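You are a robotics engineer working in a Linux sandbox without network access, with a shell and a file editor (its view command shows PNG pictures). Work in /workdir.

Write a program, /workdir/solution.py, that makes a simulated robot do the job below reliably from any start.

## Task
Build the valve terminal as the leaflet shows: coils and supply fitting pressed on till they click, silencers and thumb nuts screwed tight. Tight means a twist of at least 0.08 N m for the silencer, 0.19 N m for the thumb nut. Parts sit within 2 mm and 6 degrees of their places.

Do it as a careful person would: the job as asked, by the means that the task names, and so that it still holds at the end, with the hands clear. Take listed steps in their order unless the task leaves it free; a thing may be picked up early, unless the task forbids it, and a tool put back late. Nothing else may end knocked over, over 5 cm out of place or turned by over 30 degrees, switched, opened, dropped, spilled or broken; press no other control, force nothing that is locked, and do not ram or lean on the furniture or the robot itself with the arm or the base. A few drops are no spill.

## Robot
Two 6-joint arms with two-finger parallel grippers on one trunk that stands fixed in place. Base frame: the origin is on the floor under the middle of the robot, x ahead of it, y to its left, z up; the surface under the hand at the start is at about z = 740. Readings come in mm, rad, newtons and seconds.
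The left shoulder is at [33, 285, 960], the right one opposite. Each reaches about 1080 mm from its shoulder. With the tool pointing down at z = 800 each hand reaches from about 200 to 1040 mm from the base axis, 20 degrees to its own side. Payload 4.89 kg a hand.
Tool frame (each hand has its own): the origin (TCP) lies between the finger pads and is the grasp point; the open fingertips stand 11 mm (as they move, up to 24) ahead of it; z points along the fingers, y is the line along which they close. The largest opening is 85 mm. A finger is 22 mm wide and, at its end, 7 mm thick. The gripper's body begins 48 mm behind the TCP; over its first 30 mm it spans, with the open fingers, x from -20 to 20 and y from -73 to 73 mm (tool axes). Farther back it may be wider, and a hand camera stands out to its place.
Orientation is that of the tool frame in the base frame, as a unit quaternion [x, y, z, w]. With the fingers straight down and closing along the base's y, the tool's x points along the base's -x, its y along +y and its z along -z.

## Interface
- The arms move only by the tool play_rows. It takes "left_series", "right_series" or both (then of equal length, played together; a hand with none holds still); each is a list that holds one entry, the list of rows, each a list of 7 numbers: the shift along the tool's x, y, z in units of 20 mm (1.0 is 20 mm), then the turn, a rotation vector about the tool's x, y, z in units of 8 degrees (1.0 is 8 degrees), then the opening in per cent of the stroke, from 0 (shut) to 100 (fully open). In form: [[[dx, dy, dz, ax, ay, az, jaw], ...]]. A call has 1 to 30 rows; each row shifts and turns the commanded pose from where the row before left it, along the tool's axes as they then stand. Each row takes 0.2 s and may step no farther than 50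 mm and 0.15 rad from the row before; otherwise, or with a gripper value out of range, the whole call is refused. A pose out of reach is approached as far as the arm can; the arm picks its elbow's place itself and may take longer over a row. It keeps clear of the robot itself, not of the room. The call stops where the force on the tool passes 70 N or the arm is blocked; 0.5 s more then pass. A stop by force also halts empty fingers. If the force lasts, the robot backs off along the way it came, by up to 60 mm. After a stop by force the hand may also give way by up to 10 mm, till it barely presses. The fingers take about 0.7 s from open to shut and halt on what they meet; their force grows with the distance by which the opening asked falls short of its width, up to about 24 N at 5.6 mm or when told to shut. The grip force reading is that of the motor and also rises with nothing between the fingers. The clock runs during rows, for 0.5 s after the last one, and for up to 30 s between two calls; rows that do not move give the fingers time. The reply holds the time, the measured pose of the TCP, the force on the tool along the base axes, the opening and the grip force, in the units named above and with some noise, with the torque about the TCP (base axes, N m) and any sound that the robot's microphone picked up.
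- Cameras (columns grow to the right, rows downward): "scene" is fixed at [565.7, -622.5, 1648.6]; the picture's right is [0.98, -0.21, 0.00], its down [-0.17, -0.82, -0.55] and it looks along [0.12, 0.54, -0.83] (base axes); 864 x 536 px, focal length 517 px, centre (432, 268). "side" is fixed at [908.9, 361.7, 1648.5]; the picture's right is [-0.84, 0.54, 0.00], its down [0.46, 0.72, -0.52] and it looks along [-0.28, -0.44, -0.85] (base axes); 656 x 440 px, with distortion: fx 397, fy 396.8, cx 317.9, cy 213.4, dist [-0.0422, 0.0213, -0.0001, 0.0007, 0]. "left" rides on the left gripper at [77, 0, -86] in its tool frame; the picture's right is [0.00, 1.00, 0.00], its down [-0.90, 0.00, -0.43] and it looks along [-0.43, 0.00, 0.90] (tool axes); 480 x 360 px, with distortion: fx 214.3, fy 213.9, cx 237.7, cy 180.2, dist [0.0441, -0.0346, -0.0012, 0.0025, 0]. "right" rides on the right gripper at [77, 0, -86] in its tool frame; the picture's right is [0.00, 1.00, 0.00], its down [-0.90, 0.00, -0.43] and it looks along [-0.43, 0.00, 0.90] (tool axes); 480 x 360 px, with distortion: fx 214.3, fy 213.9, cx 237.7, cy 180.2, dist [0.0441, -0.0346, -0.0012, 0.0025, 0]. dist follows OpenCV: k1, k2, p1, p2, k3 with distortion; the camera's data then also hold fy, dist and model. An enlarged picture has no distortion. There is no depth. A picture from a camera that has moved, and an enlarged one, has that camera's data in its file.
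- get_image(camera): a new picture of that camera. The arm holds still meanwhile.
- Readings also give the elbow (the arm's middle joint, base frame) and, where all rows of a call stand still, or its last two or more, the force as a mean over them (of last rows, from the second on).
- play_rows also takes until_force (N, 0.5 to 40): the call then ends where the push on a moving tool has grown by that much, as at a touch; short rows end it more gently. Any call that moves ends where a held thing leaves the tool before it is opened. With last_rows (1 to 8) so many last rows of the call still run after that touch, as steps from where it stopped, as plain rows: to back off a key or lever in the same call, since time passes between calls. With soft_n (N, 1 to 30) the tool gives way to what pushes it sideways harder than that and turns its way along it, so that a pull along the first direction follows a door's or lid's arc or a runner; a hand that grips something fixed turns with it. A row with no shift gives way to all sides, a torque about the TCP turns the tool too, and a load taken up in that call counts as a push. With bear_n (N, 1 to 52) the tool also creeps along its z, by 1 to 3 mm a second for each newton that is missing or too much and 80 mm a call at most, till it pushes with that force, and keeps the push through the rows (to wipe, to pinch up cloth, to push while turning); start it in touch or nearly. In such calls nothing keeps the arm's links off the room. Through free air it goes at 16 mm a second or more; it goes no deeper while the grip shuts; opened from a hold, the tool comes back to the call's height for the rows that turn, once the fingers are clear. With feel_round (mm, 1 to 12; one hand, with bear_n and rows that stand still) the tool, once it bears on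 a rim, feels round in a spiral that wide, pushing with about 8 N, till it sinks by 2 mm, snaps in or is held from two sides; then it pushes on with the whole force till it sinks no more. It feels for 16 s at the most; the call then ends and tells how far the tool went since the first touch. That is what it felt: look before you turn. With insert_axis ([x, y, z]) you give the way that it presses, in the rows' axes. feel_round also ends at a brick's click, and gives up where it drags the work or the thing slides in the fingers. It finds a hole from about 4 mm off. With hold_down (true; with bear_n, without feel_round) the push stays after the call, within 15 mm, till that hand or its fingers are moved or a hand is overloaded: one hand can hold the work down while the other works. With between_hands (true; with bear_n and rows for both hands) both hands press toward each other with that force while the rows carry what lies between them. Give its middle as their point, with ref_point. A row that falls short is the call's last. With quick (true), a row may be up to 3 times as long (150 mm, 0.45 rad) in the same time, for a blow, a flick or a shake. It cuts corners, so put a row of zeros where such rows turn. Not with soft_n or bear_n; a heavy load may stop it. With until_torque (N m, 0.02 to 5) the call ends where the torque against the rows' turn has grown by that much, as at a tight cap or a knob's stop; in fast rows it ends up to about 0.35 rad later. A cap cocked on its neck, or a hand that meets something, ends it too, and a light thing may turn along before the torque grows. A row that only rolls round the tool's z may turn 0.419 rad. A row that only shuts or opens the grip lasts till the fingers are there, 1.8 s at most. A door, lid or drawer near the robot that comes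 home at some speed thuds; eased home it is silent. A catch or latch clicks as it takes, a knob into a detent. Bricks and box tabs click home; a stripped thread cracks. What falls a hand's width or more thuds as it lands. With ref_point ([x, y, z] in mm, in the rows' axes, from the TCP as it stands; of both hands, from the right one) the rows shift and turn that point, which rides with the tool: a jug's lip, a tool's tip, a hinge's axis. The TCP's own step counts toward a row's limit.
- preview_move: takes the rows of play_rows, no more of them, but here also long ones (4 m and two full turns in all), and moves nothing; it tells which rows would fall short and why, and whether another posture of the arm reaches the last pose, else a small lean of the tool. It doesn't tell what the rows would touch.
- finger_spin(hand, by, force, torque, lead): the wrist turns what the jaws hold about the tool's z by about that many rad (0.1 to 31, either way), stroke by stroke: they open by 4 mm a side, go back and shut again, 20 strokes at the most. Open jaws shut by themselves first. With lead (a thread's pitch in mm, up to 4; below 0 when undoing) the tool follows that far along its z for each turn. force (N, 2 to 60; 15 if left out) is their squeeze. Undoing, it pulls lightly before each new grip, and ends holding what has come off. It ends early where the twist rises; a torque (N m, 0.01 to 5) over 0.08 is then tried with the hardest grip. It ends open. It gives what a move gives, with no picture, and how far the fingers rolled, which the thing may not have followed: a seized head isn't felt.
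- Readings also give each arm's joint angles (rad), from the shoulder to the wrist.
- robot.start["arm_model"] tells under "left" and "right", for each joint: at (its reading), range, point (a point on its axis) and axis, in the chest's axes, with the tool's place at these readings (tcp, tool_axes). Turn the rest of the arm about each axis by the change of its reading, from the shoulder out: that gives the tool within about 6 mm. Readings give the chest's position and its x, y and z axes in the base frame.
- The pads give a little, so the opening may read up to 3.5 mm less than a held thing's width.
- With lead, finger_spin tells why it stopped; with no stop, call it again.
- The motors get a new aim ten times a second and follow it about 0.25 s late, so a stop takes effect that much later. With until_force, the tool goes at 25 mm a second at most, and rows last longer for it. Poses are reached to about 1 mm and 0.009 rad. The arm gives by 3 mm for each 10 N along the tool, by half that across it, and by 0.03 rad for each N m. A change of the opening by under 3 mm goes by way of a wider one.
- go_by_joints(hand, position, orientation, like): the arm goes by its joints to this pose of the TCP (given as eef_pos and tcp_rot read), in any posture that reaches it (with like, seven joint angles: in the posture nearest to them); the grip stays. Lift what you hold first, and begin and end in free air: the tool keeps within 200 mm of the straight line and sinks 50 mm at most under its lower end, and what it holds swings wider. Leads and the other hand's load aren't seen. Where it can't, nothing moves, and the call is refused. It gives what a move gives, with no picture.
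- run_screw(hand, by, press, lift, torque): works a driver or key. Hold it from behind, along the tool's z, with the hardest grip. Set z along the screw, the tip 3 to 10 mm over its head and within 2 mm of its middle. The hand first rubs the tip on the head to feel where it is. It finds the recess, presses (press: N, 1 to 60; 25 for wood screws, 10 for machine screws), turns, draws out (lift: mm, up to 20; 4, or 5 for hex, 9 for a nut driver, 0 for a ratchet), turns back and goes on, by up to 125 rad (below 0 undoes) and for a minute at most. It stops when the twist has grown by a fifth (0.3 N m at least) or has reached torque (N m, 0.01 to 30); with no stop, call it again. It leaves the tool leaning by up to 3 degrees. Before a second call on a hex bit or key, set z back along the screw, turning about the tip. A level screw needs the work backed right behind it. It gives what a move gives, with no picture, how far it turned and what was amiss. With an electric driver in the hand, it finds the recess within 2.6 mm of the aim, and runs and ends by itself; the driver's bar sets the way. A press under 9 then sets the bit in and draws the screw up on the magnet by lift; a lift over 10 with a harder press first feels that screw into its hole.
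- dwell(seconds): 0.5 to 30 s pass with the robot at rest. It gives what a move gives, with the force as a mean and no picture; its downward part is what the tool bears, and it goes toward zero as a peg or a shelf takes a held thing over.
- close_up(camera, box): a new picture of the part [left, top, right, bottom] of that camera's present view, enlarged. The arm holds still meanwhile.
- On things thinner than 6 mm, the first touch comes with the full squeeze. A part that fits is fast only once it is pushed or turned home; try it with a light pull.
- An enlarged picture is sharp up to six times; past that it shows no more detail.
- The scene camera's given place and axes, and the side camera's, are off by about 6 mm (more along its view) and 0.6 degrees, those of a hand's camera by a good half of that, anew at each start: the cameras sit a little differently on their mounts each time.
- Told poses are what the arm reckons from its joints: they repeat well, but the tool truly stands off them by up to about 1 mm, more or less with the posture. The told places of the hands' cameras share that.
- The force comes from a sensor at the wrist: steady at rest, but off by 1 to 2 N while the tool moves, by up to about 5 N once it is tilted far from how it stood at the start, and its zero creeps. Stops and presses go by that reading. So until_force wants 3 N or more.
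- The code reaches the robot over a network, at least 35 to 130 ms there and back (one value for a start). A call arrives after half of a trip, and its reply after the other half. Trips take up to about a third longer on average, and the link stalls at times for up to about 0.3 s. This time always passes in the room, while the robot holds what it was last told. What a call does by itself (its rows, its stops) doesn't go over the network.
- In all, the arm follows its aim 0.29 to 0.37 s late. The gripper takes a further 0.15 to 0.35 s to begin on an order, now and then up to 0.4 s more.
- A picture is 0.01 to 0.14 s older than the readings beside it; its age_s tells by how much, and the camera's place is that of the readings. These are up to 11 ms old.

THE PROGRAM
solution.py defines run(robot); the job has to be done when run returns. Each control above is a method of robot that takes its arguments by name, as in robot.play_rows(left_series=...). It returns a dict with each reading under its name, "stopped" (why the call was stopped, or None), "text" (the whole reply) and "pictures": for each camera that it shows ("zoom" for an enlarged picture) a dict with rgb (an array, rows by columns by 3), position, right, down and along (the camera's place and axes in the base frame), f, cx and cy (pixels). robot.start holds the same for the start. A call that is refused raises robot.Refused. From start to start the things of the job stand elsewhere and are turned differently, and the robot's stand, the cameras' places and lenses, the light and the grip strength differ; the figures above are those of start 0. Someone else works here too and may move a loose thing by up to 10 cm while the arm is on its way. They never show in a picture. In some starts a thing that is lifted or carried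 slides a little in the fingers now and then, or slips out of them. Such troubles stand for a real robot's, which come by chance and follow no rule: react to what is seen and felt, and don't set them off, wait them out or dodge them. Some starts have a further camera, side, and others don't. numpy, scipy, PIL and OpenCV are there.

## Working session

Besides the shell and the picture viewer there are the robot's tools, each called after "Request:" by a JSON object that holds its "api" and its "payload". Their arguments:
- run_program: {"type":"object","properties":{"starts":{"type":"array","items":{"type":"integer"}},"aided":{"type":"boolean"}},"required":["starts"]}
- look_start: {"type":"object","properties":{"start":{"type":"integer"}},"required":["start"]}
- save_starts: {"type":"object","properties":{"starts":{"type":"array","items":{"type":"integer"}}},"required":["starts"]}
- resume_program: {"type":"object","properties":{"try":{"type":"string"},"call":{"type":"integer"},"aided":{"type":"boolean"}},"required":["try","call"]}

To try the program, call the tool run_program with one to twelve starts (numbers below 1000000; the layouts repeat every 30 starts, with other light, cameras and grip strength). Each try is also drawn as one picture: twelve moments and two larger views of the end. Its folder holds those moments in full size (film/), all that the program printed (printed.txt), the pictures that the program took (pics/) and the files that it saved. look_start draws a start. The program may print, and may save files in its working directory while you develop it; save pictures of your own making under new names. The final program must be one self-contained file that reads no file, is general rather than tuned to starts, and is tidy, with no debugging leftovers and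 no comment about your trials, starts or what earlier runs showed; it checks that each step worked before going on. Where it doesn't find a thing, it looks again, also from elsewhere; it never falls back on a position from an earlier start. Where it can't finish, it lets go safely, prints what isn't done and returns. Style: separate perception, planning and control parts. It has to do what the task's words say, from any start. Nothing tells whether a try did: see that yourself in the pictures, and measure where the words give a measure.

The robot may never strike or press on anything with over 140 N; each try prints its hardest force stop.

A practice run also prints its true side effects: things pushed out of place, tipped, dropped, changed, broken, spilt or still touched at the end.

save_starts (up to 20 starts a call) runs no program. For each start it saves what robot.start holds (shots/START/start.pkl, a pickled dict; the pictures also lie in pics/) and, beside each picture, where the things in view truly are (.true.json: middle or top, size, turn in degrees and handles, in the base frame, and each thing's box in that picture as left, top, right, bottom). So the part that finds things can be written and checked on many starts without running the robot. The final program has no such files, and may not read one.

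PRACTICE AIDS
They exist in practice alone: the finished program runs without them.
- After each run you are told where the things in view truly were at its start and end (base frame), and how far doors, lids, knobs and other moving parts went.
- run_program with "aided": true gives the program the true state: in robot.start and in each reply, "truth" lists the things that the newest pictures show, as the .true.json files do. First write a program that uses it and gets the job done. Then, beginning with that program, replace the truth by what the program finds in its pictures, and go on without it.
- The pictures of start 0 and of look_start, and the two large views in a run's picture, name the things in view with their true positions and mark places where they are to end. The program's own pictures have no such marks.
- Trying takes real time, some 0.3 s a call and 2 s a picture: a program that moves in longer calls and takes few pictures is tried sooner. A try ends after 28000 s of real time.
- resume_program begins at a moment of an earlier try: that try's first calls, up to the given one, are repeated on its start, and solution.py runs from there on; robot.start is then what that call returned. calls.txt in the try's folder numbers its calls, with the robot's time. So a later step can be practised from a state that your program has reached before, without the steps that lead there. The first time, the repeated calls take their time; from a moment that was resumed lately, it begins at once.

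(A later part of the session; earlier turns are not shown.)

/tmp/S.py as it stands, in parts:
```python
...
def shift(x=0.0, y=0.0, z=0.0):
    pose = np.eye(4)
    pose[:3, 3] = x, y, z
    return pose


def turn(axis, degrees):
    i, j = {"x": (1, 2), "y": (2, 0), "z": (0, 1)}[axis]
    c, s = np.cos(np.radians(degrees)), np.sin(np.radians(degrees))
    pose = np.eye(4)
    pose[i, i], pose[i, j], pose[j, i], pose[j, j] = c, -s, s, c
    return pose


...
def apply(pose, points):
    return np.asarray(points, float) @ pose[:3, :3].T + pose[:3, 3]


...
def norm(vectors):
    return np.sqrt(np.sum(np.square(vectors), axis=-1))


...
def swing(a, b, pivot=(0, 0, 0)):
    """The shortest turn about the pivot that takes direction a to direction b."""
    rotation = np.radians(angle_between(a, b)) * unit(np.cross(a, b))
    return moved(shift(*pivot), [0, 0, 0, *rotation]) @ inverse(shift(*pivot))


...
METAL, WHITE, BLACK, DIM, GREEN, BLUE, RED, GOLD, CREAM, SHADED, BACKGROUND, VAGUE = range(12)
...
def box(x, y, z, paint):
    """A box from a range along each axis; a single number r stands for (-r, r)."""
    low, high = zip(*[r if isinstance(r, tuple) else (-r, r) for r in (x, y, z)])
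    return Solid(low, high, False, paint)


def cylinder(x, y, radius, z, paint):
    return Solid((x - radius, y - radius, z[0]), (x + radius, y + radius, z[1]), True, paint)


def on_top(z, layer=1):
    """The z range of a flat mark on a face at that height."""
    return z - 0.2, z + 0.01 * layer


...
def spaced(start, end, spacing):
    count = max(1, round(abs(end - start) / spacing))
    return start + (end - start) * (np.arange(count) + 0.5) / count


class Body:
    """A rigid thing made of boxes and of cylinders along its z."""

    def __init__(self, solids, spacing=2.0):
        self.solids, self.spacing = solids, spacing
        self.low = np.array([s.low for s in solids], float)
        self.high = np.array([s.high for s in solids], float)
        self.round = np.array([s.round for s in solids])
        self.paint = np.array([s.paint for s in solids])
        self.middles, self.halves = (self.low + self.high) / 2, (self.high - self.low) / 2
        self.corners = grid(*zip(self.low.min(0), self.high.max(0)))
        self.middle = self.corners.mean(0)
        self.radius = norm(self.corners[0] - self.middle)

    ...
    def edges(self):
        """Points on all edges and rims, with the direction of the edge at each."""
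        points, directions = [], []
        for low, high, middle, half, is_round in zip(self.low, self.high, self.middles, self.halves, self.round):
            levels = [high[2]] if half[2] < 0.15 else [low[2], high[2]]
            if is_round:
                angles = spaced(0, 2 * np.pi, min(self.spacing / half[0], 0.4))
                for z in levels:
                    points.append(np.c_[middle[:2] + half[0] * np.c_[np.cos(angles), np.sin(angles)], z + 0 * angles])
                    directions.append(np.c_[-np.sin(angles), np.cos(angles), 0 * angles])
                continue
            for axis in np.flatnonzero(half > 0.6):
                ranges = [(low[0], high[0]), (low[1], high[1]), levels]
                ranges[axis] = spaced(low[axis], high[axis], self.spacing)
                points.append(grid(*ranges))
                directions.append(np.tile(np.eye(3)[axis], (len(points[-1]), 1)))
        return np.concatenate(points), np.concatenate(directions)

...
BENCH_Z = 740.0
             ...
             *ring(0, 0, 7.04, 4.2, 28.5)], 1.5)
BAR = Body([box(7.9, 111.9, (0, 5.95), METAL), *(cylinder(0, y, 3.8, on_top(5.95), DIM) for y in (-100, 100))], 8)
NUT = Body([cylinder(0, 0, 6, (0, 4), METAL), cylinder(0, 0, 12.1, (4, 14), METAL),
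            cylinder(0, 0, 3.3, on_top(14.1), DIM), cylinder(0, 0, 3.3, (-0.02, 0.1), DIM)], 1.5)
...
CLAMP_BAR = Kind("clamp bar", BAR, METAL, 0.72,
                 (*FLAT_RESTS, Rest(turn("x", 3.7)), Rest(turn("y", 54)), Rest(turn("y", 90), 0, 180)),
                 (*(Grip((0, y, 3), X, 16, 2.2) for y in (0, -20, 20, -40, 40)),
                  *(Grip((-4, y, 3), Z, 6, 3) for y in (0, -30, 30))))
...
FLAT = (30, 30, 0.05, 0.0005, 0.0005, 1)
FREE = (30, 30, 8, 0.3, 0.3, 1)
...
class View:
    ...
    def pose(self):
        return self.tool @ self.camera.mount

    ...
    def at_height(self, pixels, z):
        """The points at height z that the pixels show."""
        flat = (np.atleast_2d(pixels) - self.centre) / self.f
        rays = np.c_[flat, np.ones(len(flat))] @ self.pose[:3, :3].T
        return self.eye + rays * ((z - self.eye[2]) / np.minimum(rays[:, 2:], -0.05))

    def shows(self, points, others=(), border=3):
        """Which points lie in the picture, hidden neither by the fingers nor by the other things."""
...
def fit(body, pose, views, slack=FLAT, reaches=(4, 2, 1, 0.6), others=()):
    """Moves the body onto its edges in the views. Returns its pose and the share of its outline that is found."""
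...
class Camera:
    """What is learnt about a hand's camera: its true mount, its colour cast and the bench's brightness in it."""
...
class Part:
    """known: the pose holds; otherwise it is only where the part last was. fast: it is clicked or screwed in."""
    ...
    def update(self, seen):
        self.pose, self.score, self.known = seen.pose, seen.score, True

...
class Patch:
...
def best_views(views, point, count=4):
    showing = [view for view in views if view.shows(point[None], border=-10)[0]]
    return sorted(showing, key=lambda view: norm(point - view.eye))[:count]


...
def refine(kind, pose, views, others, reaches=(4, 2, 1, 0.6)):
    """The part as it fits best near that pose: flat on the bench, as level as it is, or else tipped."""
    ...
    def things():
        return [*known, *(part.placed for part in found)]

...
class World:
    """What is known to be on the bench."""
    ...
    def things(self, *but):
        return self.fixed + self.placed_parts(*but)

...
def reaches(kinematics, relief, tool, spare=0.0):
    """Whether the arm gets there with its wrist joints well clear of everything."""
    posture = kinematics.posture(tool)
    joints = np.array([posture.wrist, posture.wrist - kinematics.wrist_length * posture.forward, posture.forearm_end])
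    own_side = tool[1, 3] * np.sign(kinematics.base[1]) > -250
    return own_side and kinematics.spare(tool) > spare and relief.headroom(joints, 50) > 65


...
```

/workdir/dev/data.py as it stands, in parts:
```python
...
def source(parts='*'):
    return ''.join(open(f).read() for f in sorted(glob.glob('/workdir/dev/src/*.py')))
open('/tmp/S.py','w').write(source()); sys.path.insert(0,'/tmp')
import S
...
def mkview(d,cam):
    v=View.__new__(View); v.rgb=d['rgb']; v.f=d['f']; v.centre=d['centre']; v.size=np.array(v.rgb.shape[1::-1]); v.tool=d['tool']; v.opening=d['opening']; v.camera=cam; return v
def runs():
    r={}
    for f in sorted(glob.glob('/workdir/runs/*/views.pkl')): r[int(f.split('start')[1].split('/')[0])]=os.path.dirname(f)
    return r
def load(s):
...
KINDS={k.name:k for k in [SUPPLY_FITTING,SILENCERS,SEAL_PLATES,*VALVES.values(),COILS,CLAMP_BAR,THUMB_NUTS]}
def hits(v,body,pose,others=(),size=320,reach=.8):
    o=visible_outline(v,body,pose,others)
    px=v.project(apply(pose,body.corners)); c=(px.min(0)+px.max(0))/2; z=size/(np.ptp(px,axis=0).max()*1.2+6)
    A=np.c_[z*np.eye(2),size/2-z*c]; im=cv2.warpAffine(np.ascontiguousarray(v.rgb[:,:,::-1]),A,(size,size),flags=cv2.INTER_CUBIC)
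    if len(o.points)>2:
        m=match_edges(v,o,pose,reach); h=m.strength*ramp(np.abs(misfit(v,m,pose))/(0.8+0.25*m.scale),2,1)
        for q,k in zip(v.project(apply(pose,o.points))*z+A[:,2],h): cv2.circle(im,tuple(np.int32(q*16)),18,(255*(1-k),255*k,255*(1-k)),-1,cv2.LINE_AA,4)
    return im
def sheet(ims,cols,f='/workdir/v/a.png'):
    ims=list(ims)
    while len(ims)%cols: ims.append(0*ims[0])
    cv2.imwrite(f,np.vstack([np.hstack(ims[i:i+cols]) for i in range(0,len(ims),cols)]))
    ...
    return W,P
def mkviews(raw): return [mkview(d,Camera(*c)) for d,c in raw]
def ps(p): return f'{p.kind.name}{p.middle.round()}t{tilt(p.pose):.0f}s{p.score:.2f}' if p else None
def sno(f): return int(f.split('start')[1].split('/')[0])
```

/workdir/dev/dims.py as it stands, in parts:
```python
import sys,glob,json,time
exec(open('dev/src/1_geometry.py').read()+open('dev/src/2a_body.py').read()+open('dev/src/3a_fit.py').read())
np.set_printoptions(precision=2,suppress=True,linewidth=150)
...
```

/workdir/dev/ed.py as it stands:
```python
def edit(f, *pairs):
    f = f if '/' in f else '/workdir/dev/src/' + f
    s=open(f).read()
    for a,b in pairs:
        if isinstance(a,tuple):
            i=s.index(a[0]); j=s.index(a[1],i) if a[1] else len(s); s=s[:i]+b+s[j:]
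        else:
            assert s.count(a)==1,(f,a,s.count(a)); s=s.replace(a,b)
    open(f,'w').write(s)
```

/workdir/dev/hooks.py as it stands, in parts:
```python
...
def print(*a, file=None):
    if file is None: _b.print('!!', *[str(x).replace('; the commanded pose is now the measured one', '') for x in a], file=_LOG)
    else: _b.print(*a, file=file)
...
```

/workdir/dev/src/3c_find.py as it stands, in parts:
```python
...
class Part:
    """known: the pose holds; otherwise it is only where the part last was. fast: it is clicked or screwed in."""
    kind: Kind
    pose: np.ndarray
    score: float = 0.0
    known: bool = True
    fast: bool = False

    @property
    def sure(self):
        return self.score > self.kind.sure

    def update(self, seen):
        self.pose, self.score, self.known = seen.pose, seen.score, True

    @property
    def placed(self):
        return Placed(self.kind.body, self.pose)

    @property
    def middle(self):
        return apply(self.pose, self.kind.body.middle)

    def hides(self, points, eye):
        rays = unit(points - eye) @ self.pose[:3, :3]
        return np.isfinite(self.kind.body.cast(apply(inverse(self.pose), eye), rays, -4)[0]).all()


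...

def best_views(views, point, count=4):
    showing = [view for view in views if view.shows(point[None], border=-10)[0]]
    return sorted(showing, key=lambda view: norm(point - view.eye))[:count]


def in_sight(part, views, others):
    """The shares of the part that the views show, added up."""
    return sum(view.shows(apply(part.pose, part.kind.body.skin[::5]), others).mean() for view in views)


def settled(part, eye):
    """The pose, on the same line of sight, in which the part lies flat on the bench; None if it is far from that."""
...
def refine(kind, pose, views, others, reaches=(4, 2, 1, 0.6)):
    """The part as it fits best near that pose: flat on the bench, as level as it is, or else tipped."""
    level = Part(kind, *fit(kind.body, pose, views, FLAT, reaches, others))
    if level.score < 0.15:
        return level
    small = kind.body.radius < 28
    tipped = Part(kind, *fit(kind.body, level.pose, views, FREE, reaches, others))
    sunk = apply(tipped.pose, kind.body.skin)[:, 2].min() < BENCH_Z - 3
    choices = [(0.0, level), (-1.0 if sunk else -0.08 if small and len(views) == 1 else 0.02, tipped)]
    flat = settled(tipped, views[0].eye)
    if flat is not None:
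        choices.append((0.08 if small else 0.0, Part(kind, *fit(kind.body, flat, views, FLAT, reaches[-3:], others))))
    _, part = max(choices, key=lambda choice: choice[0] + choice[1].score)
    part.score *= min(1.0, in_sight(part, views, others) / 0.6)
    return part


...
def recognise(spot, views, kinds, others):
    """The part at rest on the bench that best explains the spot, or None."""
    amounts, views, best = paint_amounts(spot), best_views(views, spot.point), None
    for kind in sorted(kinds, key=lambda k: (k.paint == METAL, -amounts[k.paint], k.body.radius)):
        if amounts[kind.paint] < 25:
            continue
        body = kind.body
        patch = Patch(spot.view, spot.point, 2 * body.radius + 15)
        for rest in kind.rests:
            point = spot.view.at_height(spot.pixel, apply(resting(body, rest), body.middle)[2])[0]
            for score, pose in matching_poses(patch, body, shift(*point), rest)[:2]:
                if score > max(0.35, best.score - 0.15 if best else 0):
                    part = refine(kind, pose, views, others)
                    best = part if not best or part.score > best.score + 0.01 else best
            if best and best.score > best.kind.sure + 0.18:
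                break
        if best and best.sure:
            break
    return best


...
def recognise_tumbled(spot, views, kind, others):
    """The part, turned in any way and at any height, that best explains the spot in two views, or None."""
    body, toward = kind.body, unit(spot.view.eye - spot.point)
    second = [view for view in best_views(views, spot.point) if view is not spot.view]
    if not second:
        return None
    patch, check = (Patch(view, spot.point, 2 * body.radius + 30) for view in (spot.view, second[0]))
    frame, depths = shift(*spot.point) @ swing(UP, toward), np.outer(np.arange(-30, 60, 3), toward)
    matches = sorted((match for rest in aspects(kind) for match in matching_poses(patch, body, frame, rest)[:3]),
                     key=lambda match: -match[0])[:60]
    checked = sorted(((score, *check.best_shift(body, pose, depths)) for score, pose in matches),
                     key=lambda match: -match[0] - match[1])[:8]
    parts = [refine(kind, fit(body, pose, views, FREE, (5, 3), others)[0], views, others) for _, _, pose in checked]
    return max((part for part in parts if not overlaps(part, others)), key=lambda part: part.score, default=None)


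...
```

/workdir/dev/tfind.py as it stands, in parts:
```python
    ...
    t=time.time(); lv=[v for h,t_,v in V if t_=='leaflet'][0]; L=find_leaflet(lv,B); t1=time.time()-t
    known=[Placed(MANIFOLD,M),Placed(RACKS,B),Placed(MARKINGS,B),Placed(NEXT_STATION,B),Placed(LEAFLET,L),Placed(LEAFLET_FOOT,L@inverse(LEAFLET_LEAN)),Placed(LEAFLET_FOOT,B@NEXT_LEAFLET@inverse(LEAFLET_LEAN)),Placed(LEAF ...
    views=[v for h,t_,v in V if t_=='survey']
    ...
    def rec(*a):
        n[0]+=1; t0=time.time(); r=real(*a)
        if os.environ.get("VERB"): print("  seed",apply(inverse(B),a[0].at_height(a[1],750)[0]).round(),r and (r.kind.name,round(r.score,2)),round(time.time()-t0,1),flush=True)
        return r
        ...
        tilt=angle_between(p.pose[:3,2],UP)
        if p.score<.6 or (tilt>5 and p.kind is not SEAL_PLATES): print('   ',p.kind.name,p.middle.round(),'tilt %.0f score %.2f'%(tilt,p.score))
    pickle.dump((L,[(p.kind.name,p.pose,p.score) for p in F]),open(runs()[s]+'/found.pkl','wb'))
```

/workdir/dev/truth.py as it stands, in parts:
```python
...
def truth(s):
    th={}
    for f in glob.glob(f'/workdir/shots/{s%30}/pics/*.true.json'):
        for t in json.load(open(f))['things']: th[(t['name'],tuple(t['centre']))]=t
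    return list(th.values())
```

```bash
cd /workdir; python - <<'E'
import sys; sys.path.insert(0,'dev')
from ed import edit
edit('dev/data.py',("open('/tmp/S.py','w').write(source()); sys.path.insert(0,'/tmp')","_d=f'/tmp/S{os.getpid()}'; os.makedirs(_d,exist_ok=True); open(_d+'/S.py','w').write(source()); sys.path.insert(0,_d)"))
edit('2a_body.py',('''    """A rigid thing made of boxes and of cylinders along its z."""

    def __init__(self, solids, spacing=2.0):
        self.solids, self.spacing = solids, spacing
''','''    """A rigid thing made of boxes and of cylinders along its z. Its edges are looked for at points spacing mm
    apart, but at no more than per_edge points each."""

    def __init__(self, solids, spacing=2.0, per_edge=60):
        self.solids, self.spacing, self.per_edge = solids, spacing, per_edge
'''),('spaced(low[axis], high[axis], self.spacing)','spaced(low[axis], high[axis], max(self.spacing, 2 * half[axis] / self.per_edge))'))
edit('2b_models.py',('''BAR = Body([box(7.9, 111.9, (0, 5.95), METAL), *(cylinder(0, y, 3.8, on_top(5.95), DIM) for y in (-100, 100))], 8)''',
'''BAR = Body([box(7.9, 111.9, (0, 5.95), METAL), *(cylinder(0, y, 3.8, on_top(5.95), DIM) for y in (-100, 100))],
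           1.5, per_edge=18)'''))
edit('dev/tfind.py',(("    known=[Placed","    views="),"    known=World(M,L).fixed\n"),("a[0].at_height(a[1],750)[0]","a[0].point"),("if p.score<.6 or","if not p.sure or"))
E
cat > dev/g4.py <<'E'
from data import *
ims=[]
for s,name,near in ((43,'coil',(993,-270,755)),(7,'bar',None),(42,'bar',None),(33,'bar',None),(7,'gold',None)):
    V,M=load(s); L,F=pickle.load(open(runs()[s]+'/found.pkl','rb')); W=World(M['right'],L); W.parts=[Part(KINDS[n],p,sc) for n,p,sc in F]
    p=min((p for p in W.parts if name in p.kind.name),key=lambda p:norm(p.middle-(near or 0)))
    if name=='bar' and s!=33:
        T=[t for t in truth(s) if 'bar' in t['name']][0]; print(T); p.pose=shift(*T['centre'])@turn('z',T['turn']-90 if 'turn' in T else T['yaw']-90)@shift(0,0,-3)
    views=best_views([v for h,t_,v in V if t_=='survey'],p.middle,4)
    if name=='bar': p.update(refine(p.kind,p.pose,views,W.things(p))); print(ps(p))
    row=[hits(v,*p.placed,W.things(p),size=300) for v in views]; ims+=row+[0*row[0]]*(4-len(row))
sheet(ims,4)
E
export OMP_NUM_THREADS=1 OPENBLAS_NUM_THREADS=1; python dev/g4.py
```

```text
{'name': 'clamp bar', 'centre': [542.0, -135.0, 743.0], 'size': [224.0, 16.0, 6.0], 'yaw': -86.0, 'tilt': 0, 'foot_top_z': [740.0, 746.0], 'box': [54, 109, 195, 129]}
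clamp bar[ 542. -137.  741.]t2s0.65
{'name': 'clamp bar', 'centre': [661.0, 34.0, 750.0], 'size': [224.0, 16.0, 6.0], 'yaw': -101.0, 'tilt': 3, 'foot_top_z': [740.0, 760.0], 'box': [54, 161, 158, 189]}
clamp bar[663.  32. 743.]t0s0.81
clamp bar[ 637. -103.  754.]t14s0.92
```

View /workdir/v/a.png

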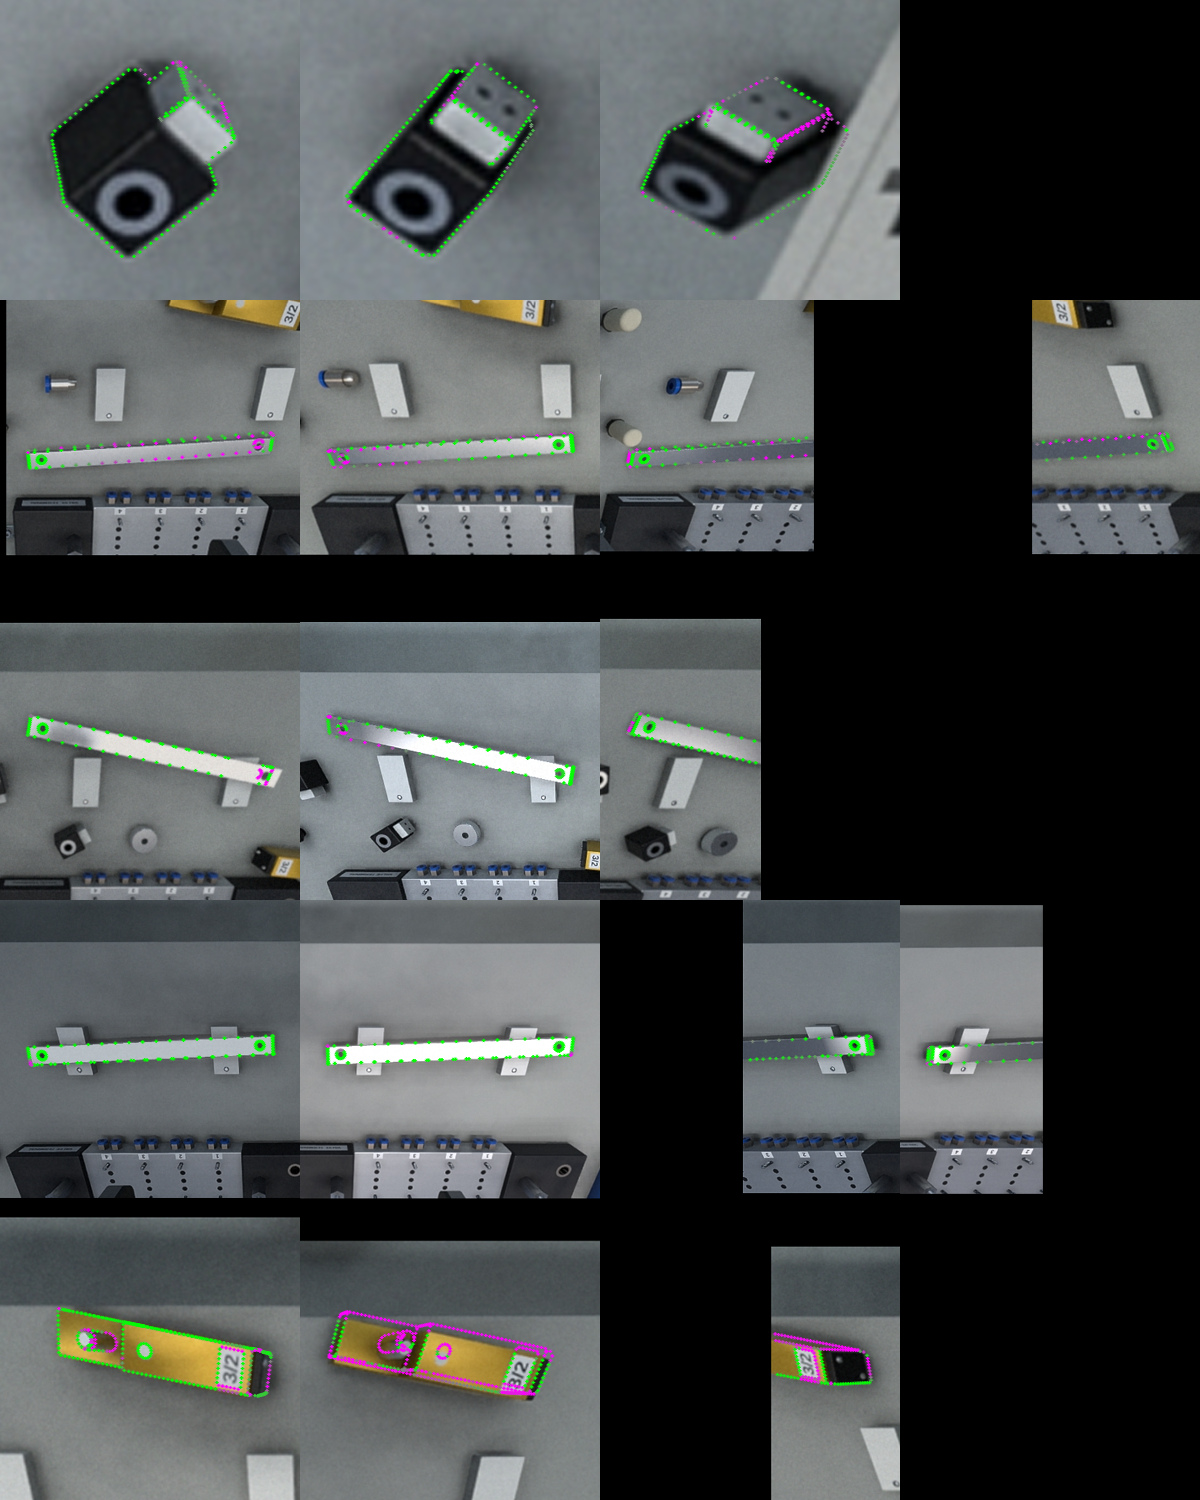

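```bash
cd /workdir; python - <<'E'
import sys; sys.path.insert(0,'dev')
from ed import edit
edit('3c_find.py',
(('def best_views(','def in_sight('),'''def best_views(views, spot, count=3):
    """The nearest views of the spot, from the camera that saw it."""
    showing = [view for view in views if view.camera is spot.view.camera and view.shows(spot.point[None], border=-10)[0]]
    return sorted(showing, key=lambda view: norm(spot.point - view.eye))[:count]


'''),
('best_views(views, spot.point), None','best_views(views, spot), None'),
('best_views(views, spot.point) if view','best_views(views, spot) if view'),
(('    small = kind.body.radius < 28','    _, part = max(choices'),'''    small, one_eyed = kind.body.radius < 28, all(norm(view.eye - views[0].eye) < 20 for view in views)
    tipped = Part(kind, *fit(kind.body, level.pose, views, FREE, reaches, others))
    sunk = apply(tipped.pose, kind.body.skin)[:, 2].min() < BENCH_Z - 3
    choices = [(0.0, level), (-1.0 if sunk else -0.08 if small and one_eyed else 0.02, tipped)]
    plainer = [(0.08 if small else 0.0, settled(tipped, views[0].eye))]
    across = tipped.pose[:3, 0]
    if kind is CLAMP_BAR and abs(across[2]) < 0.35 and not sunk:
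        plainer.append((0.1, swing(across, across * (1, 1, 0), tipped.middle) @ tipped.pose))
    choices += [(favour, Part(kind, *fit(kind.body, plain, views, FLAT, reaches[-3:], others)))
                for favour, plain in plainer if plain is not None]
'''),
('''                    best = part if not best or part.score > best.score + 0.01 else best''','''                    best = part if not best or part.merit > best.merit + 0.01 else best'''),
('''key=lambda part: part.score, default=None)''','''key=lambda part: part.merit, default=None)'''),
('''    def update(self, seen):''','''    @property
    def merit(self):
        """The score, less a little for poses that show no more than the part's plain sides."""
        return self.score + 0.04 * self.pose[2, 2]

    def update(self, seen):'''))
edit('dev/data.py',("def mkviews(raw): return [mkview(d,Camera(*c)) for d,c in raw]","def mkviews(raw):\n    cams={}\n    return [mkview(d,cams.setdefault(c[2],Camera(*c))) for d,c in raw]"))
E
export OMP_NUM_THREADS=1 OPENBLAS_NUM_THREADS=1; (timeout 560 python dev/tfind.py 7 14 33 40 41 42 43 > /tmp/a.txt 2>&1 &  timeout 560 python dev/tfind.py 47 48 52 53 56 57 > /tmp/b.txt 2>&1; wait); cat /tmp/a.txt /tmp/b.txt | sed 's/leaflet.*; //'
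```

```text
7 parts 18 17s seeds 29 min score 0.65
   MISS seal plate [521.0, 98.0, 752.0] 18 3.3
   MISS clamp bar [542.0, -135.0, 743.0] 0 3.5
    supply fitting [ 480. -219.  747.] tilt 90 score 0.65
14 parts 18 14s seeds 21 min score 0.65
33 parts 18 22s seeds 62 min score 0.57
    gold valve [884. -26. 760.] tilt 0 score 0.57
40 parts 18 19s seeds 100 min score 0.58
    gold valve [625. 143. 759.] tilt 0 score 0.58
41 parts 18 14s seeds 47 min score 0.64
42 parts 18 12s seeds 29 min score 0.65
   MISS clamp bar [661.0, 34.0, 750.0] 3 3.2
43 parts 18 21s seeds 71 min score 0.58
   MISS seal plate [695.0, 241.0, 744.0] 3 7.9
    gold valve [830. 232. 760.] tilt 1 score 0.58
47 parts 18 13s seeds 18 min score 0.70
48 parts 18 182s seeds 163 min score 0.52
   MISS clamp bar [572.0, -81.0, 748.0] 51 194.4
    thumb nut [763.  36. 747.] tilt 6 score 0.92
    silencer [ 646. -175.  748.] tilt 90 score 0.52
    clamp bar [445.  66. 747.] tilt 94 score 0.69
52 parts 18 16s seeds 107 min score 0.55
    supply fitting [ 625. -456.  753.] tilt 0 score 0.55
53 parts 18 17s seeds 46 min score 0.60
56 parts 18 16s seeds 20 min score 0.67
   MISS clamp bar [680.0, 59.0, 754.0] 0 4.6
    supply fitting [742. -34. 747.] tilt 90 score 0.67
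57 parts 18 10s seeds 19 min score 0.66
   MISS clamp bar [714.0, -18.0, 750.0] 3 9.4
```

```bash
cd /workdir; ls; ls dev dev/src; wc -l dev/src/*.py; cat dev/mk.sh; ls runs
```

```text
dev
pics
runs
shots
solution.py
start0
v
dev:
base0.py
collect.py
data.py
dims.py
dims2.py
ed.py
exp1.py
g1.py
g2.py
g3.py
g4.py
geo.py
hooks.py
log.py
m1.py
mk.sh
mont.py
showviews.py
src
src_010
sv.py
t1.py
t2.py
tfind.py
tplan.py
truth.py

dev/src:
1_geometry.py
2a_body.py
2b_models.py
3a_fit.py
3b_calib.py
3c_find.py
4a_reach.py
4b_plan.py
5_control.py
6_job.py
   112 dev/src/1_geometry.py
   154 dev/src/2a_body.py
   169 dev/src/2b_models.py
   188 dev/src/3a_fit.py
    66 dev/src/3b_calib.py
   355 dev/src/3c_find.py
    61 dev/src/4a_reach.py
   265 dev/src/4b_plan.py
   124 dev/src/5_control.py
   574 dev/src/6_job.py
  2068 total
#!/bin/bash
# mk.sh [resume-state [stop]]
cd /workdir; cat dev/src/*.py dev/log.py dev/hooks.py > solution.py
[ -n "$1" ] && printf "RESUME = '$1'\nSTOP = ${2:-18}\n" >> solution.py
cd /tmp; python -c "import runpy; runpy.run_path('/workdir/solution.py')"; date
003_start0
004_start0
005_start0
006_start0
007_start14
007_start7
008_start33
008_start40
008_start41
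008_start42
008_start43
008_start47
008_start48
008_start49
008_start52
008_start53
008_start56
008_start57
009_start0
010_start0
010_start1
010_start2
010_start4
011_start0
```

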